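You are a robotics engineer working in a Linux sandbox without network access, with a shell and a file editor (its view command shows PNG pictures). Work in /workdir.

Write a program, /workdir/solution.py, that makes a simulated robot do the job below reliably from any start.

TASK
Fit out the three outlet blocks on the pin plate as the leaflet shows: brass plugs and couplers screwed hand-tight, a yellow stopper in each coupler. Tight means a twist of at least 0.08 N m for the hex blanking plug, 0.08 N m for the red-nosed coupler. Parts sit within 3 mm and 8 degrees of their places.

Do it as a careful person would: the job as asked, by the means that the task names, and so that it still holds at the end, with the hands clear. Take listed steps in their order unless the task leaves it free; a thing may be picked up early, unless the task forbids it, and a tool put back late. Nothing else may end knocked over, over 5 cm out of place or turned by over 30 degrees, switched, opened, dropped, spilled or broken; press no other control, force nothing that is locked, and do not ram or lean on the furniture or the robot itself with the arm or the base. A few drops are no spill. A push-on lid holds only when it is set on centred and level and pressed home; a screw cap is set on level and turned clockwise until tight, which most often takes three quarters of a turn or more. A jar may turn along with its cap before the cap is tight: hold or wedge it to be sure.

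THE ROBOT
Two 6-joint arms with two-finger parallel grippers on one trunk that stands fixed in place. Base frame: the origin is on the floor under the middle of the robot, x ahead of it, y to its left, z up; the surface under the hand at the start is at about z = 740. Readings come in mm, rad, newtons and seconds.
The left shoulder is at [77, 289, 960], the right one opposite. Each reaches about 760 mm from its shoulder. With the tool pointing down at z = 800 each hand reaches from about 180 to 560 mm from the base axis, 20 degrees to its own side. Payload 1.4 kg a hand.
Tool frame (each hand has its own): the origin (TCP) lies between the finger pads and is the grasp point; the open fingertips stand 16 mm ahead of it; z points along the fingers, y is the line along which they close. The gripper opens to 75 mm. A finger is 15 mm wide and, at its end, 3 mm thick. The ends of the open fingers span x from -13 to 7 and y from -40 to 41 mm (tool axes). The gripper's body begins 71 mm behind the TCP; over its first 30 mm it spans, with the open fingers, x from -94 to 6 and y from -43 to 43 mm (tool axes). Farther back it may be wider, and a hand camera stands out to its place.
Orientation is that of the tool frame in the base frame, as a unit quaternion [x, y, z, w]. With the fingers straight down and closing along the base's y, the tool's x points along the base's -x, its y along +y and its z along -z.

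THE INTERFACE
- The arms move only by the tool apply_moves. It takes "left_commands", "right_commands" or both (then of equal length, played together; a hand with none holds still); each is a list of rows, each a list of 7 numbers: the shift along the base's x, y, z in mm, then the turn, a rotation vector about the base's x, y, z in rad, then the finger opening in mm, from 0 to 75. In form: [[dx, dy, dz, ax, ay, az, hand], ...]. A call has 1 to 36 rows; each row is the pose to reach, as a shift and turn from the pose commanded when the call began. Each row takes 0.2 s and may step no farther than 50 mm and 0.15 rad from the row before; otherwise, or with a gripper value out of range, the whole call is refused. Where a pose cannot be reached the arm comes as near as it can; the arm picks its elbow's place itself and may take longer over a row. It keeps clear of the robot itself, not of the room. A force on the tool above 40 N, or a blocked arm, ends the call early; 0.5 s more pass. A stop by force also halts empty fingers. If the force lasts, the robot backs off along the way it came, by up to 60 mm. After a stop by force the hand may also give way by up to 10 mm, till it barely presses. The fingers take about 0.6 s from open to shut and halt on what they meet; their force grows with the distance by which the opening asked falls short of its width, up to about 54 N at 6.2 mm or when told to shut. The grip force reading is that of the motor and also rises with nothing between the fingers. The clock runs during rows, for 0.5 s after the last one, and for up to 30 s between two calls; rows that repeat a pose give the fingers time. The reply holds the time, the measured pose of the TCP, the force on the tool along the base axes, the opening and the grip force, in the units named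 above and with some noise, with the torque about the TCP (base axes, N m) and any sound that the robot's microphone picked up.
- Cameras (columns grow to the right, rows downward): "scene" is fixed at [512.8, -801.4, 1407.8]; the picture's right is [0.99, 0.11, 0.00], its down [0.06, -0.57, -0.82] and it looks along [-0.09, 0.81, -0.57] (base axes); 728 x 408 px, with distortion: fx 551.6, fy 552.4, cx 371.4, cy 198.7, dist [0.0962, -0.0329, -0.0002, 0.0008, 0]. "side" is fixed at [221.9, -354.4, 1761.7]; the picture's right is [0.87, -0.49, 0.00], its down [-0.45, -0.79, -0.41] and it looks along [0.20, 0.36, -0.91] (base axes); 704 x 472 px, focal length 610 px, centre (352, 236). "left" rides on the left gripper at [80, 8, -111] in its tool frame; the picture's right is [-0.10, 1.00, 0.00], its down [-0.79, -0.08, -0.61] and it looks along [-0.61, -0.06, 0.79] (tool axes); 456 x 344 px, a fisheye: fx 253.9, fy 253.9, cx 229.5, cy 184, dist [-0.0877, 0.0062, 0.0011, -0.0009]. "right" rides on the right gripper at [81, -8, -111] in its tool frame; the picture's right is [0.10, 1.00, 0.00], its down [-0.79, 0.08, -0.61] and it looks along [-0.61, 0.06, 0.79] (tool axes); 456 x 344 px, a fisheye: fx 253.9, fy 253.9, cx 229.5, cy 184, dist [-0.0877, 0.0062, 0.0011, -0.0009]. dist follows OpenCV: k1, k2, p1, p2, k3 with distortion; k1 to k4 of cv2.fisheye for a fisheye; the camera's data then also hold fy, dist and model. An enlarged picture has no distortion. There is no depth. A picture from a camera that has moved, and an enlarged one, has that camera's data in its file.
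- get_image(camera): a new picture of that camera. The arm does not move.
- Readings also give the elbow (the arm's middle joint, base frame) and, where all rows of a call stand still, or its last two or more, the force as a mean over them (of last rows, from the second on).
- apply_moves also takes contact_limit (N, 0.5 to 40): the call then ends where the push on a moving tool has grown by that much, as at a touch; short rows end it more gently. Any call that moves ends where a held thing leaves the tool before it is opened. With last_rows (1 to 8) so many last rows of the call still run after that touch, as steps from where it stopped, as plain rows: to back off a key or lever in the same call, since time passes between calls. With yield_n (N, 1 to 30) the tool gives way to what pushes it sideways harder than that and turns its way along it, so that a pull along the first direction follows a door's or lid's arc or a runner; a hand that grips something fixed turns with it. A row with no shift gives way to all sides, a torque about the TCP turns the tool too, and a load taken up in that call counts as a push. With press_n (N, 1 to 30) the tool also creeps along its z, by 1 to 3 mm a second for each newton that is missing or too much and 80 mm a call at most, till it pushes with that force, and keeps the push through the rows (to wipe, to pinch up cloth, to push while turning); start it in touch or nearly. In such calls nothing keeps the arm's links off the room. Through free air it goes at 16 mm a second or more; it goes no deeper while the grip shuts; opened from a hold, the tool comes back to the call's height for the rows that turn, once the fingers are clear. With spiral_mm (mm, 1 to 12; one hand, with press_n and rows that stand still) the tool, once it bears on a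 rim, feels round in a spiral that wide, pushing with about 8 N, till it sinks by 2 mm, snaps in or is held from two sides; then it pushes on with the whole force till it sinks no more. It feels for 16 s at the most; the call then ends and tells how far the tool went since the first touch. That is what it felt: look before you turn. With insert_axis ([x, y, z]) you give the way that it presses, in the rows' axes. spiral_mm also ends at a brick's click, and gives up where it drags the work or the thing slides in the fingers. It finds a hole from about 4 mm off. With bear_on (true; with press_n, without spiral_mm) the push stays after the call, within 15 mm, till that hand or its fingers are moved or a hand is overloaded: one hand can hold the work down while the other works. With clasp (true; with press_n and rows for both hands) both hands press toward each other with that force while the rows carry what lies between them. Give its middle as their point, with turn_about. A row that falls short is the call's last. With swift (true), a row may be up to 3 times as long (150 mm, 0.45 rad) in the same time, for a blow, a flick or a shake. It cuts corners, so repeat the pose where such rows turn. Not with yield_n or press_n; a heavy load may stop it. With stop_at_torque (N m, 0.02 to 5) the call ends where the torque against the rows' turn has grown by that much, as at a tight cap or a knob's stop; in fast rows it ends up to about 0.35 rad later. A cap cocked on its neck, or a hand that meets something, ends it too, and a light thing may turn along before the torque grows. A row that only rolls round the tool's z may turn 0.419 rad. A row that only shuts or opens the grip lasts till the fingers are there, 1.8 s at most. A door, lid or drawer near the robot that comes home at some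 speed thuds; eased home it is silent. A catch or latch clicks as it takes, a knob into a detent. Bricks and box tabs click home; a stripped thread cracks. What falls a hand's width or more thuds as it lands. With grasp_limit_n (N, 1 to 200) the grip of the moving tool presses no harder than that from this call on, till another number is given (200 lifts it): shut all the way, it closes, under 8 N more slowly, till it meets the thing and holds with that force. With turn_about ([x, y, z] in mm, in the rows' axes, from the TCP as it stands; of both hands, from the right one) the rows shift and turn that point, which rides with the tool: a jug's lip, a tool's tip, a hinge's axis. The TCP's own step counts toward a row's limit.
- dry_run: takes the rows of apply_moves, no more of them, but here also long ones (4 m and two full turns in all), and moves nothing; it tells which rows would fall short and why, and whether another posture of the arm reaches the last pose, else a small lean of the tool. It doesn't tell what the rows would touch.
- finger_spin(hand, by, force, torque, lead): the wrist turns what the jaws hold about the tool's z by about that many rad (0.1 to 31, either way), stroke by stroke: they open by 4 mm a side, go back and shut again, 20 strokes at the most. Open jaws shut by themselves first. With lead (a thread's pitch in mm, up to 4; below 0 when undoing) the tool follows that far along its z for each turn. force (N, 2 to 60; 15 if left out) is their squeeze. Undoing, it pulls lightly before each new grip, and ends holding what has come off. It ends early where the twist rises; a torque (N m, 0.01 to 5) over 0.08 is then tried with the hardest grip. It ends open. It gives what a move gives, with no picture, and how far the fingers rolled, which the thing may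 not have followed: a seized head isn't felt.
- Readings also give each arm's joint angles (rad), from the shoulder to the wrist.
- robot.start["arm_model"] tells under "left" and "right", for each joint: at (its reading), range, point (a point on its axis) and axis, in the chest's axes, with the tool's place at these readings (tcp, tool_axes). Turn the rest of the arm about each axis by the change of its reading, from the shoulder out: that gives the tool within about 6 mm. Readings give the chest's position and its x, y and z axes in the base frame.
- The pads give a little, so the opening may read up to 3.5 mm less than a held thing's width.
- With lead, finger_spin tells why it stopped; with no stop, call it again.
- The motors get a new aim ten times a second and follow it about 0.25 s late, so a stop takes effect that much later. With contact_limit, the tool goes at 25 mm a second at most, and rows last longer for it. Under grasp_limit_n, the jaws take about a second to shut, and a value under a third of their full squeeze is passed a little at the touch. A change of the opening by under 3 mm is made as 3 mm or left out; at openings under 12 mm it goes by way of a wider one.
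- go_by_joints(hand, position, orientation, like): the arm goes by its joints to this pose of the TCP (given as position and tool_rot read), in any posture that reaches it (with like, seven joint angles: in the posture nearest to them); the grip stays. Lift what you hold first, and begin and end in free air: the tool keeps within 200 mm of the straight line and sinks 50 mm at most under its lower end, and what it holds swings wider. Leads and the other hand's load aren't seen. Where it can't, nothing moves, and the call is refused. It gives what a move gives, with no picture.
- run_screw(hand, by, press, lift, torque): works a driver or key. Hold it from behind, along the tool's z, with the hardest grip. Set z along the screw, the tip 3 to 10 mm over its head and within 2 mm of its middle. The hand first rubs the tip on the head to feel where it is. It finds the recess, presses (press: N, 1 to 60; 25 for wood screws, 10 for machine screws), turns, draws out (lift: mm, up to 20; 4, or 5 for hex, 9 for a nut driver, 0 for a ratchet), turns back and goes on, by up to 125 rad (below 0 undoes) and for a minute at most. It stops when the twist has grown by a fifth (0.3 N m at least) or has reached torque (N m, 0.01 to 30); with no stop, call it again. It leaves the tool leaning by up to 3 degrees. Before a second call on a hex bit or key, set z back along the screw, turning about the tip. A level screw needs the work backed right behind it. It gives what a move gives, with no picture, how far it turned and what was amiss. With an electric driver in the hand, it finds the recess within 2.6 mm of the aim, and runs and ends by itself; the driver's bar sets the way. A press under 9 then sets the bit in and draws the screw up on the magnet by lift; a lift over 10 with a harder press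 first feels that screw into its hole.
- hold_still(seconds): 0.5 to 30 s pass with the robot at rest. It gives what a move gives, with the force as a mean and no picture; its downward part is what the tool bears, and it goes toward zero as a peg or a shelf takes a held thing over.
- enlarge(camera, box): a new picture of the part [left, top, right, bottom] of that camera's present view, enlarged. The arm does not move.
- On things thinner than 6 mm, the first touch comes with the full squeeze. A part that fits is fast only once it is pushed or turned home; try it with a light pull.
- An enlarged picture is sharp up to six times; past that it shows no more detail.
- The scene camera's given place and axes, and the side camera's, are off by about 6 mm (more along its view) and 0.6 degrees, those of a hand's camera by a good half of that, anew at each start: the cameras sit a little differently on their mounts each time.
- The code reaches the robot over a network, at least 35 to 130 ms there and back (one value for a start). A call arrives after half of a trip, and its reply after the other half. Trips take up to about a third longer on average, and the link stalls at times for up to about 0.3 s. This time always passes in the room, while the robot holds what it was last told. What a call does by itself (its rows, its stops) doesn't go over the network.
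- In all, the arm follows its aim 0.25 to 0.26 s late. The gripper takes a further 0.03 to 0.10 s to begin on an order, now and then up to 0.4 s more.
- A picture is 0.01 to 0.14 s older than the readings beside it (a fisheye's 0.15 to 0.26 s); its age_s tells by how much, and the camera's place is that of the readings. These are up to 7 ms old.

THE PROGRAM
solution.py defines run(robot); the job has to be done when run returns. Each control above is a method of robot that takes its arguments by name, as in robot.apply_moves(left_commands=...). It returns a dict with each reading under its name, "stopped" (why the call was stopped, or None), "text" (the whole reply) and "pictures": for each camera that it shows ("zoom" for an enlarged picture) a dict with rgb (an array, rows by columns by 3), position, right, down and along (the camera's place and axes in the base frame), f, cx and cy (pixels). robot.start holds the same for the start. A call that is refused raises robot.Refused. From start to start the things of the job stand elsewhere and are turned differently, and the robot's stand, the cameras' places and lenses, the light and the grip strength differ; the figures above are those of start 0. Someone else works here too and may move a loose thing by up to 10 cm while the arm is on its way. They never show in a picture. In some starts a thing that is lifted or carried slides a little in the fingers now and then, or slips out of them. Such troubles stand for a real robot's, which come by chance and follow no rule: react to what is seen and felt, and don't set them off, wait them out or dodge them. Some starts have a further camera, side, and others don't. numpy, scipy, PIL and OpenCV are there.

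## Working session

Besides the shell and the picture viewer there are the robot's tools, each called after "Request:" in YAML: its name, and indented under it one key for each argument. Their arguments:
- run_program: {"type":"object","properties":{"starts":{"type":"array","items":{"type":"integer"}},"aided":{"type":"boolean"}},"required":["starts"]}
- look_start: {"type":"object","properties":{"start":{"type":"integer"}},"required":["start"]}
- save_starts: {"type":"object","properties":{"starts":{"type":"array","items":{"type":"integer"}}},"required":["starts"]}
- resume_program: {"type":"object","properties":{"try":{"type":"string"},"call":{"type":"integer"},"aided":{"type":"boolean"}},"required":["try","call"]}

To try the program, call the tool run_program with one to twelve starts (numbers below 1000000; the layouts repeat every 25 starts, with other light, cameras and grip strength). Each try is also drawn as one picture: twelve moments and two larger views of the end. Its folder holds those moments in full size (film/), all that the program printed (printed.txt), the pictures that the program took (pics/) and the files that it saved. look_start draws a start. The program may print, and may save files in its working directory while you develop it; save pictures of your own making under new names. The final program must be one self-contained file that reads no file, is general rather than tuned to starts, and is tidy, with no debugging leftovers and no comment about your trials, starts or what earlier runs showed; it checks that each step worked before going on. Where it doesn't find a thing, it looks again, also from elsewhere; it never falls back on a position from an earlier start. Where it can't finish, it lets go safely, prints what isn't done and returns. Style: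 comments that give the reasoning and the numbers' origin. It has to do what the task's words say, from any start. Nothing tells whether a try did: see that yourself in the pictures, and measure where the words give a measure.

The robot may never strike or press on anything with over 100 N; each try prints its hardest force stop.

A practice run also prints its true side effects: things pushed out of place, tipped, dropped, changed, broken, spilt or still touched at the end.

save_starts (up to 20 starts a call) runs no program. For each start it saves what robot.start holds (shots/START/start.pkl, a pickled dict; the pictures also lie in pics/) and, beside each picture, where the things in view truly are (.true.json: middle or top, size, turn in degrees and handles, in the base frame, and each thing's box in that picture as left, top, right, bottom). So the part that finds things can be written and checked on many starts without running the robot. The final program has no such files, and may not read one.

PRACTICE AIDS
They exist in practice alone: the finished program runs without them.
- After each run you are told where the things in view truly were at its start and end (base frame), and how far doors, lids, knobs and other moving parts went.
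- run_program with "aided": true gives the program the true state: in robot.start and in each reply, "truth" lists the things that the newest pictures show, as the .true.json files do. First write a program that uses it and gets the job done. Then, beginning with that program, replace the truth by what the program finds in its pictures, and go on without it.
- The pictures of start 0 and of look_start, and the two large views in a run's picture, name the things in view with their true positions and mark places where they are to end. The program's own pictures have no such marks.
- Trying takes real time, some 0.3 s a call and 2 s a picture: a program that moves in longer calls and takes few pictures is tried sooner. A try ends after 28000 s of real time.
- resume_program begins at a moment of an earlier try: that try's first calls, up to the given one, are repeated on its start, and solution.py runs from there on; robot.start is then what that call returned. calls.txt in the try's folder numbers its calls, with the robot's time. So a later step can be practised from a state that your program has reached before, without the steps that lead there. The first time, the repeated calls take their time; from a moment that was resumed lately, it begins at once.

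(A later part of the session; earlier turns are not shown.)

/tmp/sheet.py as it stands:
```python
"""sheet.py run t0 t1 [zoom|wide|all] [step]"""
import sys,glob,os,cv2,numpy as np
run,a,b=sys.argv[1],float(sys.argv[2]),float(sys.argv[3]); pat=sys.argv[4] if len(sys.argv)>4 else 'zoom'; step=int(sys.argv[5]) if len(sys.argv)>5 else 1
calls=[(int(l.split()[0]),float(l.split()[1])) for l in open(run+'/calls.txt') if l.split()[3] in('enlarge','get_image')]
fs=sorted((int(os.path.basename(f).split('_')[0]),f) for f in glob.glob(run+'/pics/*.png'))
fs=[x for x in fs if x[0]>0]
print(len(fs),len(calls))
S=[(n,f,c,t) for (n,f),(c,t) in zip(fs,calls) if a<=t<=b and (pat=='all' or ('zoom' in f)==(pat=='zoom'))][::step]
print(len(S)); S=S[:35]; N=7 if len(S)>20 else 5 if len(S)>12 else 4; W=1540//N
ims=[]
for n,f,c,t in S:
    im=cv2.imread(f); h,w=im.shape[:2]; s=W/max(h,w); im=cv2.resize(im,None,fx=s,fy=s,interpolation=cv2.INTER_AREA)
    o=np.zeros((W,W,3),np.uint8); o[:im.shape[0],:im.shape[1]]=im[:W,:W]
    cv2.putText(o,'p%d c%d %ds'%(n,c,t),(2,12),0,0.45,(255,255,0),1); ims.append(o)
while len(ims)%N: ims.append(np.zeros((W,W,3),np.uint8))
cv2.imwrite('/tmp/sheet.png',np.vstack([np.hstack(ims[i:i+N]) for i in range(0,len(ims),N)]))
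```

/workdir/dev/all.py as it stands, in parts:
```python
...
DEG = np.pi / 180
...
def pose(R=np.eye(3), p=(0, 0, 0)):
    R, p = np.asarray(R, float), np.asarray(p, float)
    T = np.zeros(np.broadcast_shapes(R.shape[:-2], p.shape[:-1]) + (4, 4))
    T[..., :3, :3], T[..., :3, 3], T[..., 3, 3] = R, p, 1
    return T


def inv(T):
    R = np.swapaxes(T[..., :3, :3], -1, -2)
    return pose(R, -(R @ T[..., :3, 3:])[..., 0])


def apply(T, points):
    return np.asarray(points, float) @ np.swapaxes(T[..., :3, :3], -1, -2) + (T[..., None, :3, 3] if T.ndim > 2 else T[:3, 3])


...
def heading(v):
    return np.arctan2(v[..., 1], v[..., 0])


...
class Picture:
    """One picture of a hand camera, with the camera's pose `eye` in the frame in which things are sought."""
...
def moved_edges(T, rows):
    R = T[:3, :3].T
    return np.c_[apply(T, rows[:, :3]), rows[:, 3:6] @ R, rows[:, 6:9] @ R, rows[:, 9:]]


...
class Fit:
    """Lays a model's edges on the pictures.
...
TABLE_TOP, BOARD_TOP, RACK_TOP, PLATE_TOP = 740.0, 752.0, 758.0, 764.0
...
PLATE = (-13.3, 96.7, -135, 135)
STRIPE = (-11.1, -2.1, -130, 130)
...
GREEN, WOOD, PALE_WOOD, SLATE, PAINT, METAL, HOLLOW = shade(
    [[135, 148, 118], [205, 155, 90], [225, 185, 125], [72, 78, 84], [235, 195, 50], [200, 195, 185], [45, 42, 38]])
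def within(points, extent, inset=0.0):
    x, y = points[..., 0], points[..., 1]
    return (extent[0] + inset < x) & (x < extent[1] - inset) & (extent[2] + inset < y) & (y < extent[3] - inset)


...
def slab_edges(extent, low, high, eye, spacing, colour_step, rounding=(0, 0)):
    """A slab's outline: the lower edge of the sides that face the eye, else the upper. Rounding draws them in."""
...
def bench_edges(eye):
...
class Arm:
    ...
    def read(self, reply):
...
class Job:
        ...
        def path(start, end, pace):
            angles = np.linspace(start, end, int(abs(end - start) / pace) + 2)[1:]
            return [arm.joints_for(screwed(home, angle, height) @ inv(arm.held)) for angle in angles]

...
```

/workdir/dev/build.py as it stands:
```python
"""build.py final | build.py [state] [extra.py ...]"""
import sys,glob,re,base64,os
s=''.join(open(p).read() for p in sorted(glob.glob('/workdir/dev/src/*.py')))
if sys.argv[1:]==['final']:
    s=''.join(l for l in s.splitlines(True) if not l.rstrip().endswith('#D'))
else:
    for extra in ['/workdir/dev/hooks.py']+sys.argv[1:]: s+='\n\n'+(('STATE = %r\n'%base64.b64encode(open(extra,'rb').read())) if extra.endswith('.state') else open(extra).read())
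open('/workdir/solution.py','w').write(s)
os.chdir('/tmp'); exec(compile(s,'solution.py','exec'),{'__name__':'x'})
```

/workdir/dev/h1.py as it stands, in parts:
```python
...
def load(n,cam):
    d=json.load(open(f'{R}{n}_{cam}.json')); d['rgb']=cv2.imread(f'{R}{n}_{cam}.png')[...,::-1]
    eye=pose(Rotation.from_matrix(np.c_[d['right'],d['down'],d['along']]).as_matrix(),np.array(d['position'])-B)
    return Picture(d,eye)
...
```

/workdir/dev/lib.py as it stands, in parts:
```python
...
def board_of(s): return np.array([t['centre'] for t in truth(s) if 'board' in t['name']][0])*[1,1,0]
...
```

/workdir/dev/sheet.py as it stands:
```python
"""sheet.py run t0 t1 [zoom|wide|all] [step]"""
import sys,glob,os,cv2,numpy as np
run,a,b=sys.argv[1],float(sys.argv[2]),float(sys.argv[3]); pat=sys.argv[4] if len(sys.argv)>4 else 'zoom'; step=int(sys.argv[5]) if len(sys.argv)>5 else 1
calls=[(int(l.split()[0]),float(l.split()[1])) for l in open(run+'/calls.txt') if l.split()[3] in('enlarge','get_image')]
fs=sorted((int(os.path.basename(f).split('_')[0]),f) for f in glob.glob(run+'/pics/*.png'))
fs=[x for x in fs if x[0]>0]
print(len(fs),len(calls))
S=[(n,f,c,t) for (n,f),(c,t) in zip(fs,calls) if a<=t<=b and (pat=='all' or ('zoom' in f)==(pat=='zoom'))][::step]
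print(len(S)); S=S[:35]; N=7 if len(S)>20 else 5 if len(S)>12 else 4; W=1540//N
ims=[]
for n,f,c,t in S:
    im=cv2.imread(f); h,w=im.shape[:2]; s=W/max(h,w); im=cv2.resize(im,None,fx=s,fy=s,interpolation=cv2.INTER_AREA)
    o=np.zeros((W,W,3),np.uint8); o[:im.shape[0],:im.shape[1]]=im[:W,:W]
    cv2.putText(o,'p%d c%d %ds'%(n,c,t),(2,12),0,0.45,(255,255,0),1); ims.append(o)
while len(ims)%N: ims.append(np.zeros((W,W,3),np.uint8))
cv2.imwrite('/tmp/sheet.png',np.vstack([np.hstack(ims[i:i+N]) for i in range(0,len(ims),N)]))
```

```bash
cd /workdir; grep -v -e scan -e have runs/055_start1024/log.txt | cut -c1-250 | tail -32; sleep 240; cat /tmp/p1.txt | cut -c1-200
```

```text
1285     travel left [0. 0. 0.] 0.00
1291       swept left q [ 24.  14. 114.  58. 101. -66.] short [-0.  -0.2  0.1 -0.   0.2 -0.3] t 1291.30
1291   view left [   0.   323.2 1022. ] gain 24.34 unseen 30
1291       locate left True 95 0.95 surprise 2.23 moved [ 2.9  3.2 -1. ]
1291   search over, missing []
1291   deck 154 0.85 moved 2.99 base [-344.5   -2.9    0. ] yaw 0.08
1291   leaflet 36.01 [234.   0. 740.] -4.50
1291   pick right cost 14.73 coupler at [-166.2 -238.7  749. ] tilt 90 dir -90 | true coupler off [-1.2 -0.7  0. ] yaw 1 tilt 89 yaw -0 lean -15 cant -0 pinch [ 0.   0.  25.1] axis [ 0. -1.  0.]
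1291     travel left [0. 0. 0.] 0.00
1305       swept left q [-33.   1.  98.  80.  90. -33.] short [-0.1 -0.   0.3 -0.3  0.1 -0.1] t 1305.00
1305     travel right [0. 0. 0.] 0.00
1308       swept right q [  9.  12. 132.  48.  85.  13.] short [ 0.  -0.  -0.  -0.2 -0.   0.1] t 1308.50
1308       locate right True 193 0.64 surprise 3.65 moved [2.1 0.3 2.2]
1308     again [np.float64(0.43), np.float64(0.46)] coupler at [-165.5 -238.2  750. ] tilt 90 dir -90 | true coupler off [-0.5 -0.2  1. ] yaw 1 tilt 89 moved [0.7 0.5 1. ]
1308   take cost 14.10 yaw 0 lean -15 cant 0 pinch [ 0.   0.  25.1] axis [ 0. -1.  0.]
1311       locate right True 78 0.54 surprise 2.06 moved [0.  0.  1.2]
1314     at grasp [-2.1  0.1 -0.8]
1316     shut [-3.2 -0.1 -1.4] w 49.80
1320     gauge [0.24, 0.19, 0.12] shift [-0.2 -0.  -0. ] turn [ 0.1  0.  -0.1] pinch [ 3.3  1.5 25.1] w 49.80 coupler at [-118.4 -237.5  819.9] tilt 90 dir -90 | true coupler off [-1.4 -1.5  0.9] yaw 1 tilt 89
1320   release cost 7.45 fit inf
1320     travel right [0. 0. 0.] 0.00
1323       swept right q [  5.  26. 104.  49.  87.  10.] short [-0.1 -0.4  0.4 -0.4  0.  -0. ] t 1323.80
1323       locate right True 361 0.90 surprise 2.57 moved [-0.4  1.6 -0.6]
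1323     gauge [0.14, 0.1, 0.04] shift [-0.1 -0.   0. ] turn [ 0.1  0.  -0.1] pinch [ 3.4  1.5 25.1] w 49.80 coupler at [  41.8 -241.6  836.8] tilt 90 dir -90 | true coupler off [-1.2  0.4  0.8] yaw 1 tilt 89
1323   put coupler at [  42.  -244.   767.9] tilt 90 dir -90 | true coupler off [ -1.   -2.  -68.1] yaw 1 tilt 89 yaw -0 lean 0 cant 0
1326       locate right True 301 0.85 surprise 1.36 moved [-0.8  0.7  0.2]
1330     down [0.6 0.1 0.9] [-0.1  0.  -0. ]
1337       locate right True 366 0.88 surprise 1.67 moved [-0.2  0.7 -0.6]
1337     again [np.float64(0.49), np.float64(0.5)] coupler at [  44.9 -243.6  767.5] tilt 90 dir -89 | true coupler off [-0.1  0.4  0.5] yaw 1 tilt 89 moved [ 2.3  0.2 -0.5]
1337     travel right [0. 0. 0.] 0.00
1341       swept right q [-33.   1.  98.  80.  90. -33.] short [ 0.  -0.1  0.5 -0.4  0.1 -0.1] t 1341.70
1341 END
     7.5 coupler at [ 156. -204.  760.] tilt 118 dir -4  w19 r[-4 12]->[ -71 -140][120 40]
0 [395.  35.] c7-b0 b0 b3-b0 p1 p0 p0 c3-c1 c4-c1 c9-c4-c1 s1 s1 s2 68s
     4.4 coupler at [ 148. -110.  762.] tilt 90 dir 125  w19 l[-55 45]->[-56 162][105 -45]
     5.2 coupler at [  86. -346.  756.] tilt 69 dir 76  w19 r[76 -4]->[  56 -202][75 65]
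1 [395. 135.] c4-c5-b0 b0 b0 p0 p0 p1 c1 c1 c5-c1 s0 s0 s1 48s
2 [395.  85.] b0 b0 b3-b0 p0 p1 p9-p3-p0 c2 c7-c4-c1 c10-c4-c1 s0 s0 s1 66s
     7.1 coupler at [-162. -286.  757.] tilt 109 dir 139  w19 r[-41 4]->[ -84 -143][-90 -15]
3 [395. -65.] c7-b0 b1 b3-b0 p0 p0 p0 c4-c1 c7-c4-c1 c7-c4-c1 s1 s1 s1 85s
     8.1 coupler at [ 163. -127.  757.] tilt 110 dir 17  w19 r[17 25]->[ -56 -227][90 45]
     8.6 coupler at [ 162. -323.  758.] tilt 111 dir 20  w19 r[20 29]->[-71 -28][120 50]
4 [445. -65.] c8-c9-b0 b3-b0 b3-b0 p1 p0 p1 c6-c3 c5-c2 c5-c1 s1 s1 s2 51s
     5.8 coupler at [ 148. -107.  762.] tilt 90 dir 115  w19 l[-65 45]->[-98 260][135 -45]
     13.8 coupler at [ 173. -237.  750.] tilt 91 dir -61  w19 r[119 6 cant -15]->[ -41 -180][120 5]
5 [445. 135.] c6-b0 b0 b0 p0 p3 p8-p3-p0 c1 c4-c1 c14-c5-c2 s0 s1 s1 57s
```

```bash
cd /workdir; python3 - <<'EOF'
import glob,cv2,numpy as np
fs=sorted(glob.glob('runs/052_start1031/film/*.png')); a=cv2.imread(fs[0]); print(a.shape)
ims=[]
for f in fs:
    b=cv2.imread(f); d=np.clip(128+2*(b.astype(int)-a),0,255).astype(np.uint8); h,w=d.shape[:2]
    d=d[int(h*.15):,int(w*.2):int(w*.8)]; d=cv2.resize(d,(384,int(384*d.shape[0]/d.shape[1]))); cv2.putText(d,f.split('/')[-1],(2,12),0,.5,(0,0,255)); ims.append(d)
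cv2.imwrite('/tmp/d.png',np.vstack([np.hstack(ims[i:i+4]) for i in (0,4,8)]))
EOF
```

```text
(400, 640, 3)
```

View /tmp/d.png

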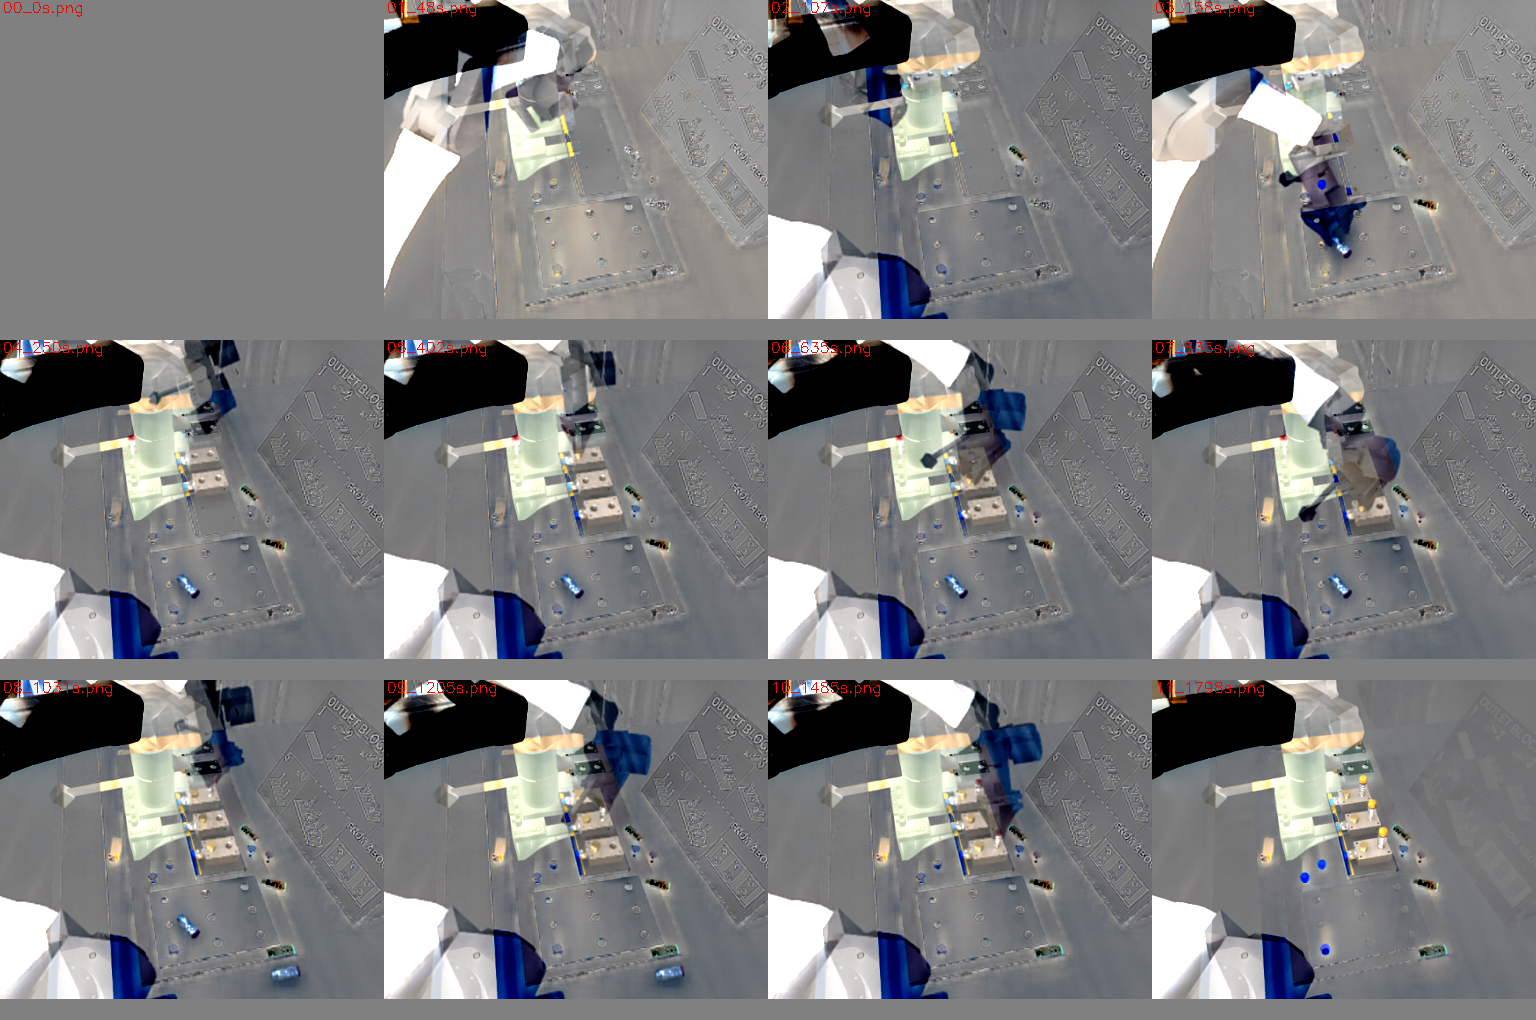

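```bash
cd /workdir; python3 dev/sheet.py runs/052_start1031 1720 1800 all; python3 - <<'EOF'
import glob,cv2,numpy as np
fs=sorted(glob.glob('runs/052_start1031/film/*.png')); a,b=cv2.imread(fs[0]),cv2.imread(fs[-1])
d=np.clip(128+2*(b.astype(int)-a),0,255).astype(np.uint8)
cv2.imwrite('/tmp/d.png',np.hstack([cv2.resize(i[150:280,290:410],None,fx=4.2,fy=4.2,interpolation=cv2.INTER_CUBIC) for i in (a,b,d)]))
EOF
```

```text
306 306
20
```

View /tmp/d.png

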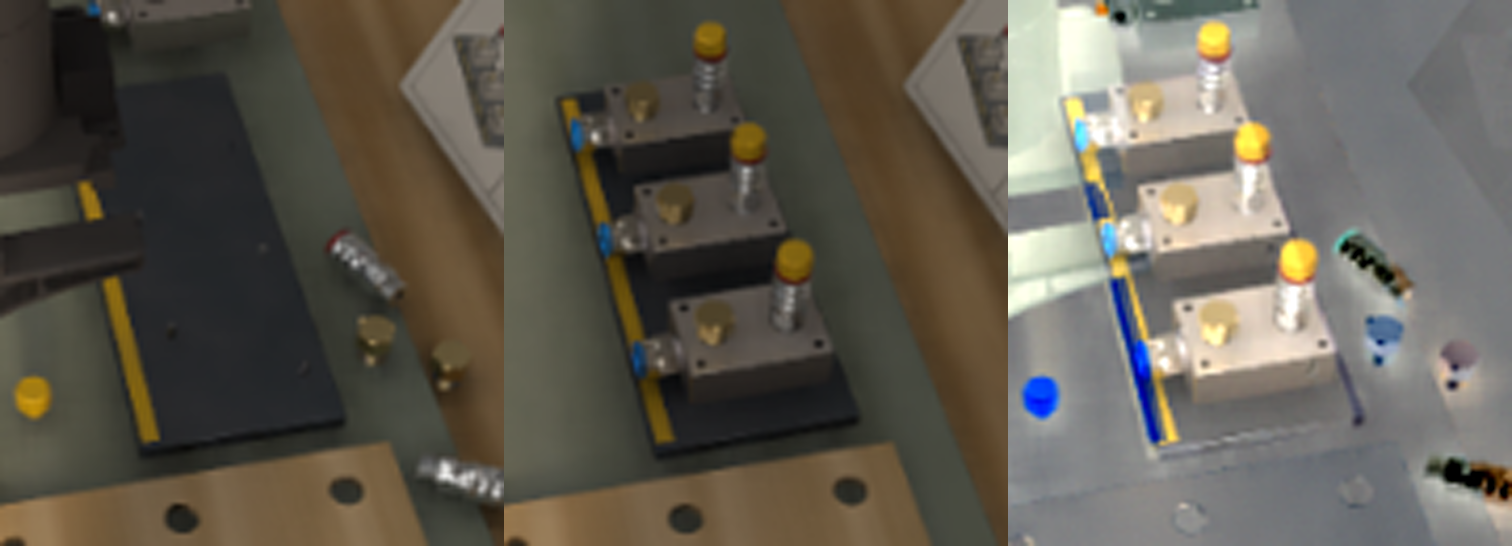

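View /tmp/sheet.png

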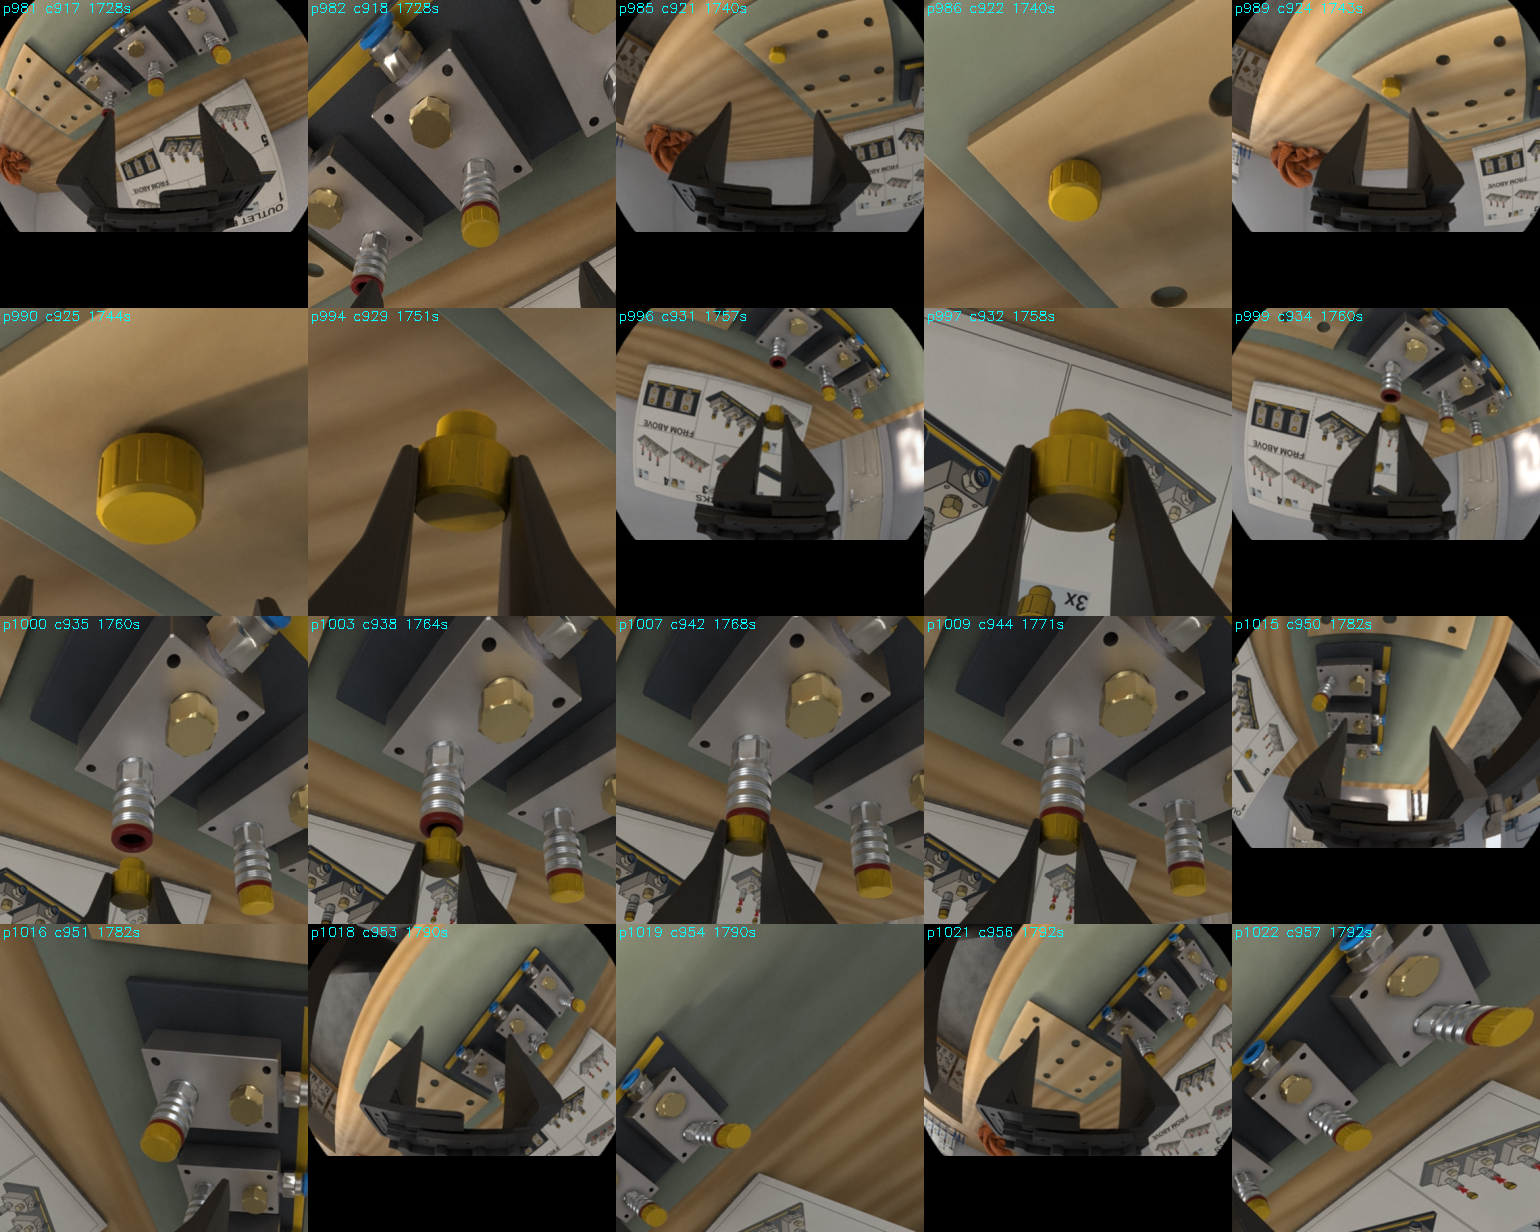

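```bash
cd /workdir; cat /tmp/p1.txt | grep -v '^  ' ; grep HOPELESS /tmp/p1.txt; sed -n 38,140p dev/src/30_bench.py; cat dev/lib.py | tail -25; grep -n -A48 '^class Fit' dev/src/20_pictures.py
```

```text
0 [395.  35.] c7-b0 b0 b3-b0 p1 p0 p0 c3-c1 c4-c1 c9-c4-c1 s1 s1 s2 68s
1 [395. 135.] c4-c5-b0 b0 b0 p0 p0 p1 c1 c1 c5-c1 s0 s0 s1 48s
2 [395.  85.] b0 b0 b3-b0 p0 p1 p9-p3-p0 c2 c7-c4-c1 c10-c4-c1 s0 s0 s1 66s
3 [395. -65.] c7-b0 b1 b3-b0 p0 p0 p0 c4-c1 c7-c4-c1 c7-c4-c1 s1 s1 s1 85s
4 [445. -65.] c8-c9-b0 b3-b0 b3-b0 p1 p0 p1 c6-c3 c5-c2 c5-c1 s1 s1 s2 51s
5 [445. 135.] c6-b0 b0 b0 p0 p3 p8-p3-p0 c1 c4-c1 c14-c5-c2 s0 s1 s1 57s
def slab_edges(extent, low, high, eye, spacing, colour_step, rounding=(0, 0)):
    """A slab's outline: the lower edge of the sides that face the eye, else the upper. Rounding draws them in."""
    x0, x1, y0, y1 = extent
    corners = np.array([[x0, y0, 0], [x1, y0, 0], [x1, y1, 0], [x0, y1, 0]], float)
    rows = []
    for a, b in zip(corners, np.roll(corners, -1, 0)):
        outwards = np.cross(unit(b - a), Z)
        z, inset = (low, rounding[0]) if (eye - a) @ outwards > 0 else (high, rounding[1])
        side = line_edges(a + z * Z, b + z * Z, outwards, spacing, colour_step)
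        normal = unit(np.cross(b - a, eye - side[0, :3]))
        side[:, :3] -= inset * normal * np.sign(normal @ outwards)
        rows.append(side)
    return np.concatenate(rows)


def bench_edges(eye):
    rows = [slab_edges(BOARD, TABLE_TOP, BOARD_TOP, eye, 8, WOOD - GREEN),
            slab_edges(RACK, BOARD_TOP, RACK_TOP, eye, 6, GREEN - PALE_WOOD, (0.5, -0.2)),
            slab_edges(PLATE, BOARD_TOP, PLATE_TOP, eye, 5, GREEN - SLATE, (1.2, 0.45)),
            slab_edges(STRIPE, PLATE_TOP + 0.2, PLATE_TOP + 0.2, eye, 4, SLATE - PAINT)]
    for centre, radius in RACK_HOLES:
        # Only the near rim of a hole borders on the green below it; the far one borders on its wall.
        rim = circle_edges(centre, radius, 14, PALE_WOOD - GREEN + 0.5)
        rows.append(rim[rim[:, 6:9] @ unit(eye - centre) > 0])
    return np.concatenate(rows)


def yellowness(shades):
    return np.minimum(shades[..., 0], shades[..., 1]) - shades[..., 2]


def board_guesses(picture):
    """Poses of the board, in the picture's frame, that put its stripe on a long yellow streak with slate beside it."""
    blur = cv2.GaussianBlur(picture.shades, (0, 0), 6)
    streaks = (yellowness(picture.shades) > yellowness(blur) + 0.25) & (picture.clear > 0)
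    _, labels, stats, _ = cv2.connectedComponentsWithStats(streaks.astype(np.uint8))
    for label in 1 + np.argsort(-stats[1:, cv2.CC_STAT_AREA])[:4]:
        points = picture.at_height(np.argwhere(labels == label)[:, ::-1], PLATE_TOP)
        middle = points.mean(0)
        along = np.linalg.svd(points - middle, full_matrices=False)[2][0]
        length = np.ptp(points @ along)
        if not 80 < length < 340:
            continue
        middle = middle + along * (np.max((points - middle) @ along) - length / 2)
        inwards = min((np.cross(along, Z), np.cross(Z, along)),
                      key=lambda way: np.median(sample(picture.shades, picture.project(points + 25 * way))))
        spare = max(0, STRIPE[3] - length / 2)
        for slide in np.unique([-spare, 0, spare]):
            yield pose(rot(heading(inwards) * Z), (middle + slide * along) * [1, 1, 0]) @ pose(p=-np.mean(STRIPE[:2]) * X)
import glob,pickle,json,sys
exec(compile(''.join(open(p).read() for p in sorted(glob.glob('/workdir/dev/src/*.py'))),'/workdir/dev/all.py','exec'))
open('/workdir/dev/all.py','w').write(''.join(open(p).read() for p in sorted(glob.glob('/workdir/dev/src/*.py'))))
np.set_printoptions(precision=2,suppress=True,linewidth=190)
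def truth(s):
    T={}
    for f in glob.glob(f'/workdir/shots/{s}/pics/*.true.json'):
        for t in json.load(open(f))['things']: T[(t['name'],tuple(t['centre']))]=t
    return list(T.values())
def board_of(s): return np.array([t['centre'] for t in truth(s) if 'board' in t['name']][0])*[1,1,0]
class Still:
    class Refused(Exception): pass
    def __init__(s,n): s.start=pickle.load(open(f'/workdir/shots/{n}/start.pkl','rb'))
    def get_image(s,camera): return s.start
def save(name,ims,n=3):
    h=max(i.shape[0] for i in ims);w=max(i.shape[1] for i in ims)
    M=np.zeros((h*((len(ims)+n-1)//n),w*min(n,len(ims)),3),np.uint8)
    for k,i in enumerate(ims): M[h*(k//n):h*(k//n)+i.shape[0],w*(k%n):w*(k%n)+i.shape[1]]=i
    cv2.imwrite(name,M[...,::-1])
def dots(im,uv,c=(255,0,0),r=0):
    for u in np.atleast_2d(uv):
        if np.isfinite(u).all() and np.abs(u).max()<5000: cv2.circle(im,(int(round(u[0])),int(round(u[1]))),r,c,-1)
    return im
187:class Fit:
188-    """Lays a model's edges on the pictures.
189-
190-    `outline(eye)` gives the edges that show from a point in the model's frame. The model starts at the pose `guess`;
191-    the columns of `freedom` are the motions (see `step`) open to it, each of one standard deviation. `reaches` are
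192-    the search widths in pixels, from coarse to fine. The result is `pose`, its `spread` (a covariance), and the `count`
193-    and `share` of the edges in view that lie on one in the picture.
194-    """
195-
196-    def __init__(self, pictures, outline, guess, freedom, reaches, noise=0.5):
197-        u = np.zeros(freedom.shape[1])
198-        for reach in reaches:
199-            self.pose = guess @ step(freedom @ u)
200-            matches, in_view = [], 0
201-            for picture in pictures:
202-                seen_from = inv(picture.eye) @ self.pose
203-                rows = outline(inv(seen_from)[:3, 3])
204-                pixels, normals = across(picture, moved_edges(seen_from, rows))
205-                visible = picture.sees(pixels) & (apply(seen_from, rows[:, :3])[:, 2] > 20)
206-                rows, pixels, normals = rows[visible], pixels[visible], normals[visible]
207-                found, offsets = find_edges(picture, pixels, normals, rows[:, 9:], reach)
208-                matches.append((picture, inv(picture.eye) @ guess, rows[found, :3],
209-                                (pixels + offsets[:, None] * normals)[found], normals[found]))
210-                in_view += len(rows)
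211-
212-            def misses(u):
213-                motion = step(freedom @ u)
214-                return np.concatenate([((picture.pixels(apply(T @ motion, points)) - targets) * normals).sum(1)
215-                                       for picture, T, points, targets, normals in matches])
216-
217-            miss, J = slopes(misses, u, np.full(len(u), 1e-3))
218-            sigma, change = max(noise, (reach - 1.5) / 3), np.zeros(len(u))
219-            for width in (2 * sigma, 1.4 * sigma, sigma, sigma, sigma, sigma):
220-                weights = 1 / (1 + ((miss + J @ change) / width) ** 2) ** 2 / width ** 2
221-                information = J.T @ (J * weights[:, None]) + np.eye(len(u))
222-                change = -np.linalg.solve(information, J.T @ (weights * miss) + u)
223-            u, miss = u + change, miss + J @ change
224-        self.pose = guess @ step(freedom @ u)
225-        self.spread = freedom @ np.linalg.solve(information, freedom.T)
226-        self.surprise = np.linalg.norm(u)  #D
227-        self.count = int((np.abs(miss) < 2 * noise).sum())
228-        self.share = self.count / max(in_view, 1)
```

```bash
cd /workdir; ps aux | grep p1.py | head -3; sed -n 1,60p dev/src/20_pictures.py; ls runs/052_start1031/pics | head -12; cat runs/052_start1031/pics/$(ls runs/052_start1031/pics | grep 'left.json' | sed -n 3p)
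```

```text
agent     7848  0.0  0.0   4320  2676 ?        S    03:01   0:00 grep p1.py


# ---------------------------------------------------------------- pictures and edge fitting
# Colours are handled as logarithms: the step between two materials is then the same under any exposure or cast.

STEEL, BRASS, RED, BLUE, YELLOW = range(5)
WAYS = 12  # of edges, over half a turn


def shade(rgb):
    return np.log(np.asarray(rgb, np.float32) + 8)


class Picture:
    """One picture of a hand camera, with the camera's pose `eye` in the frame in which things are sought."""

    RIM = 0.89  # the fisheye's image circle, in focal lengths

    def __init__(self, data, eye):
        self.rgb = np.ascontiguousarray(data["rgb"], np.uint8)
        self.size = np.array(self.rgb.shape[1::-1])
        self.focal = np.array([data["f"], data.get("fy", data["f"])], float)
        self.centre = np.array([data["cx"], data["cy"]]) - 0.5  # given from a pixel's corner, used from its middle
        self.warp = np.r_[data["dist"][3::-1], 1] if data.get("model") == "fisheye" else None
        self.eye = eye
        self.shades = shade(cv2.GaussianBlur(self.rgb.astype(np.float32), (0, 0), 0.6))
        self.clear = np.ones(self.rgb.shape[:2], np.uint8)
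        self.clear[[0, 1, -2, -1]] = self.clear[:, [0, 1, -2, -1]] = 0
        if self.warp is not None:
            self.clear[distance(self.grid(), self.centre) > self.RIM * self.focal[0]] = 0

    def pixels(self, points):
        """Where points, given in the camera's frame, show."""
        if self.warp is None:
            return points[..., :2] / np.maximum(points[..., 2:], 1e-2) * self.focal + self.centre
        aside = np.hypot(points[..., 0], points[..., 1]) + 1e-9
        angle = np.minimum(np.arctan2(aside, points[..., 2]), 1.5)
        return points[..., :2] * (angle * np.polyval(self.warp, angle ** 2) / aside)[..., None] * self.focal + self.centre

    def project(self, points):
        return self.pixels((points - self.eye[:3, 3]) @ self.eye[:3, :3])

    def rays(self, pixels):
        flat = (np.asarray(pixels, float) - self.centre) / self.focal
        if self.warp is not None:
            angle = bent = np.linalg.norm(flat, axis=-1, keepdims=True) + 1e-9
            for _ in range(8):
                angle = bent / np.polyval(self.warp, angle ** 2)
            flat = flat * np.tan(angle) / bent
        return unit(np.concatenate([flat, np.ones_like(flat[..., :1])], -1)) @ self.eye[:3, :3].T

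    def at_height(self, pixels, z):
        rays = self.rays(pixels)
        return self.eye[:3, 3] + rays * (z - self.eye[2, 3]) / np.minimum(rays[..., 2:], -1e-3)

    def scale(self, point):
        """Pixels per mm at a point."""
        return self.focal[0] / np.linalg.norm(point - self.eye[:3, 3])

    def hide(self, points):
000_left.json
000_left.png
000_right.json
000_right.png
000_scene.json
000_scene.png
000_side.json
000_side.png
004_zoom.json
004_zoom.png
006_zoom.json
006_zoom.png
{"position": [442.8, 329.7, 1014.4], "right": [0.997, -0.0626, -0.0467], "down": [-0.0558, -0.9894, 0.1341], "along": [-0.0546, -0.131, -0.9899], "f": 253.9, "cx": 229.5, "cy": 184.0, "fy": 253.9, "dist": [-0.0877, 0.0062, 0.0011, -0.0009], "model": "fisheye", "age_s": 0.167}
```

```bash
cd /workdir; cat > dev/h9.py <<'EOF'
"""h9.py run bx by: the plate's shift on the board over time"""
exec(open('/workdir/dev/lib.py').read()); import os
log=lambda *a:None
run=sys.argv[1]; B=np.array([float(sys.argv[2]),float(sys.argv[3]),0])
calls=[(int(l.split()[0]),float(l.split()[1])) for l in open(run+'/calls.txt') if l.split()[3] in('enlarge','get_image')]
fs=[x for x in sorted((int(os.path.basename(f).split('_')[0]),f) for f in glob.glob(run+'/pics/*.png')) if x[0]>0]
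def plate(eye): return np.r_[slab_edges(PLATE, BOARD_TOP, PLATE_TOP, eye, 5, GREEN - SLATE, (1.2, 0.45)),slab_edges(STRIPE, PLATE_TOP + 0.2, PLATE_TOP + 0.2, eye, 4, SLATE - PAINT)]
def rest(eye):
    r=bench_edges(eye); return r[~within(r,PLATE,-4)]
for (n,f),(c,t) in zip(fs,calls):
    if 'zoom' in f: continue
    d=json.load(open(f[:-3]+'json')); d['rgb']=cv2.imread(f)[...,::-1]
    eye=pose(Rotation.from_matrix(np.c_[d['right'],d['down'],d['along']]).as_matrix(),d['position']-B)
    if eye[2,3]<935: continue
    P=Picture(d,np.eye(4)); P.clear&=~cv2.dilate((cv2.GaussianBlur(P.rgb.max(2),(0,0),2)<25).astype(np.uint8),None,iterations=3)&1
    A=Fit([P],lambda p:moved_edges(inv(eye),bench_edges(apply(eye,p))),np.eye(4),np.diag(np.r_[10,10,10,np.full(3,3*DEG)]),(30,24,18,12,8,5,3))
    eye=eye@inv(A.pose)
    A=Fit([P],lambda p:moved_edges(inv(eye),rest(apply(eye,p))),np.eye(4),np.diag(np.r_[10,10,10,np.full(3,3*DEG)]),(10,8,5,3,3))
    P.eye=eye@inv(A.pose)
    F=Fit([P],plate,np.eye(4),np.diag([5,5,0,0,0,2*DEG])[:,[0,1,5]],(10,8,5,3,3))
    if A.count>130 and F.count>50: print('%5d c%d'%(t,c),A.count,F.count,np.round(apply(F.pose,[42,0,0])[:2]-[42,0],1),'%.2f'%np.degrees(heading(F.pose[:3,0])))
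EOF
python3 dev/h9.py runs/052_start1031 445 85
```

```text
   11 c8 306 246 [-3.5  3.9] 0.39
   23 c16 324 258 [-1.8 -0.2] 0.19
   26 c18 296 253 [-0.3 -0.5] 0.06
   37 c34 199 199 [-0.6 -0.9] 0.03
   54 c51 168 203 [0.4 2. ] -0.02
  225 c167 150 236 [0.5 4. ] -0.36
  243 c185 260 219 [0.6 1.6] -0.23
  284 c220 267 143 [-1.   1.9] -0.13
  463 c296 183 177 [-0.6 -1.2] 0.00
  536 c334 150 202 [-0.4  3. ] -0.27
  685 c398 270 206 [0.6 2.1] -0.17
  690 c401 243 69 [-3.3  0.7] 0.92
  788 c459 162 186 [-0.6 -1. ] -0.03
  941 c523 215 178 [1.2 2. ] 0.80
  950 c526 160 135 [ 1.6 12. ] 1.00
 1125 c606 234 94 [ 2.1 -0.1] 0.75
 1128 c609 227 74 [2.4 0.2] 0.66
 1354 c717 305 208 [1.3 0.2] 0.77
 1383 c731 223 68 [1.9 1.3] 0.54
 1397 c741 245 75 [1.2 1.1] 1.03
 1404 c744 216 136 [ 1.9 -1. ] 0.76
 1407 c747 198 116 [ 2.1 -0.5] 0.73
 1624 c845 134 183 [1.1 1.3] 0.65
 1657 c860 188 122 [2.5 2.6] 0.70
 1659 c863 134 130 [2.5 2.8] 0.65
 1685 c885 153 175 [3.2 4.7] 0.76
 1707 c898 220 89 [ 2.6 -6.3] 0.79
 1709 c901 180 88 [ 2.3 -8.2] 1.12
 1728 c917 213 110 [1.7 2.4] 1.29
 1782 c950 187 132 [ 3.4 -0.8] 1.07
 1790 c953 169 200 [2.1 2.6] 1.20
 1792 c956 264 167 [  3.3 -10.2] 1.09
```

```bash
cd /workdir; pkill -f dev/p1.py; L=$(python3 -c "
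exec(open('/workdir/dev/lib.py').read()); print(*[s for s in range(25) if board_of(s)[0]<350])"); echo $L; set -- $L; n=$(( ($#+1)/2 )); (timeout 560 python3 dev/p1.py q ${@:1:$n} > /tmp/p1a.txt 2>&1 &) ; timeout 560 python3 dev/p1.py q ${@:$((n+1))} > /tmp/p1b.txt 2>&1; sleep 5; cat /tmp/p1a.txt /tmp/p1b.txt
```

```text
8 16 19 20 22 24
8 [345.  85.] b0 b0 b3-b0 p0 p0 p0 c4-c1 c5-c1 c7-c4-c1 s1 s0 s1 86s
     HOPELESS 3144.648467167683 block at [-155.  167.  764.] tilt 19 dir 104 
16 [345. -15.] b0 b0 b3145 p0 p0 p9-p3-p0 c2 c5-c1 c6-c1 s0 s0 s3-s0 76s
     0.9 stopper at [-134. -230.  761.] tilt 0 dir 180  w18 r[0 -0]->[  42 -244][-60 -0]
     12.6 coupler at [-163. -296.  757.] tilt 107 dir -143  w19 r[33 -27 cant -14]->[ -29 -266][-60 -43]
19 [345.  35.] s1-c13-b0 b0 b0 p1 p0 p1 c4-c1 c7-c1 c7-c4-c1 s1 s1 s0 84s
20 [345.  35.] b0 b0 b3-b0 p1 p0 p0 c6-c4-c1 c9-c4-c1 c10-c4-c1 s0 s1 s0 89s
22 [345.  35.] b0 b0 b6 p2 p0 p9-p3-p0 c6-c4-c1 c7-c4-c1 c8-c4-c1 s0 s1 s1 99s
     14.8 coupler at [-165. -238.  749.] tilt 89 dir 91  w50 r[1 -15 cant 1]->[-97  98][-30 0]
24 [345. -15.] b0 b0 b3-b0 p0 p0 p0 c2 c5-c1 c15-c4-c1 s0 s0 s0 72s
```

```bash
cd /workdir; python3 dev/build.py final; cp solution.py dev/final_056.py; cp -r dev/src dev/src_056; python3 /tmp/u.py | tail -4
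```

```text
attrs never read set()
undefined call {'refusal'}
undefined attempt {'trouble'}
```

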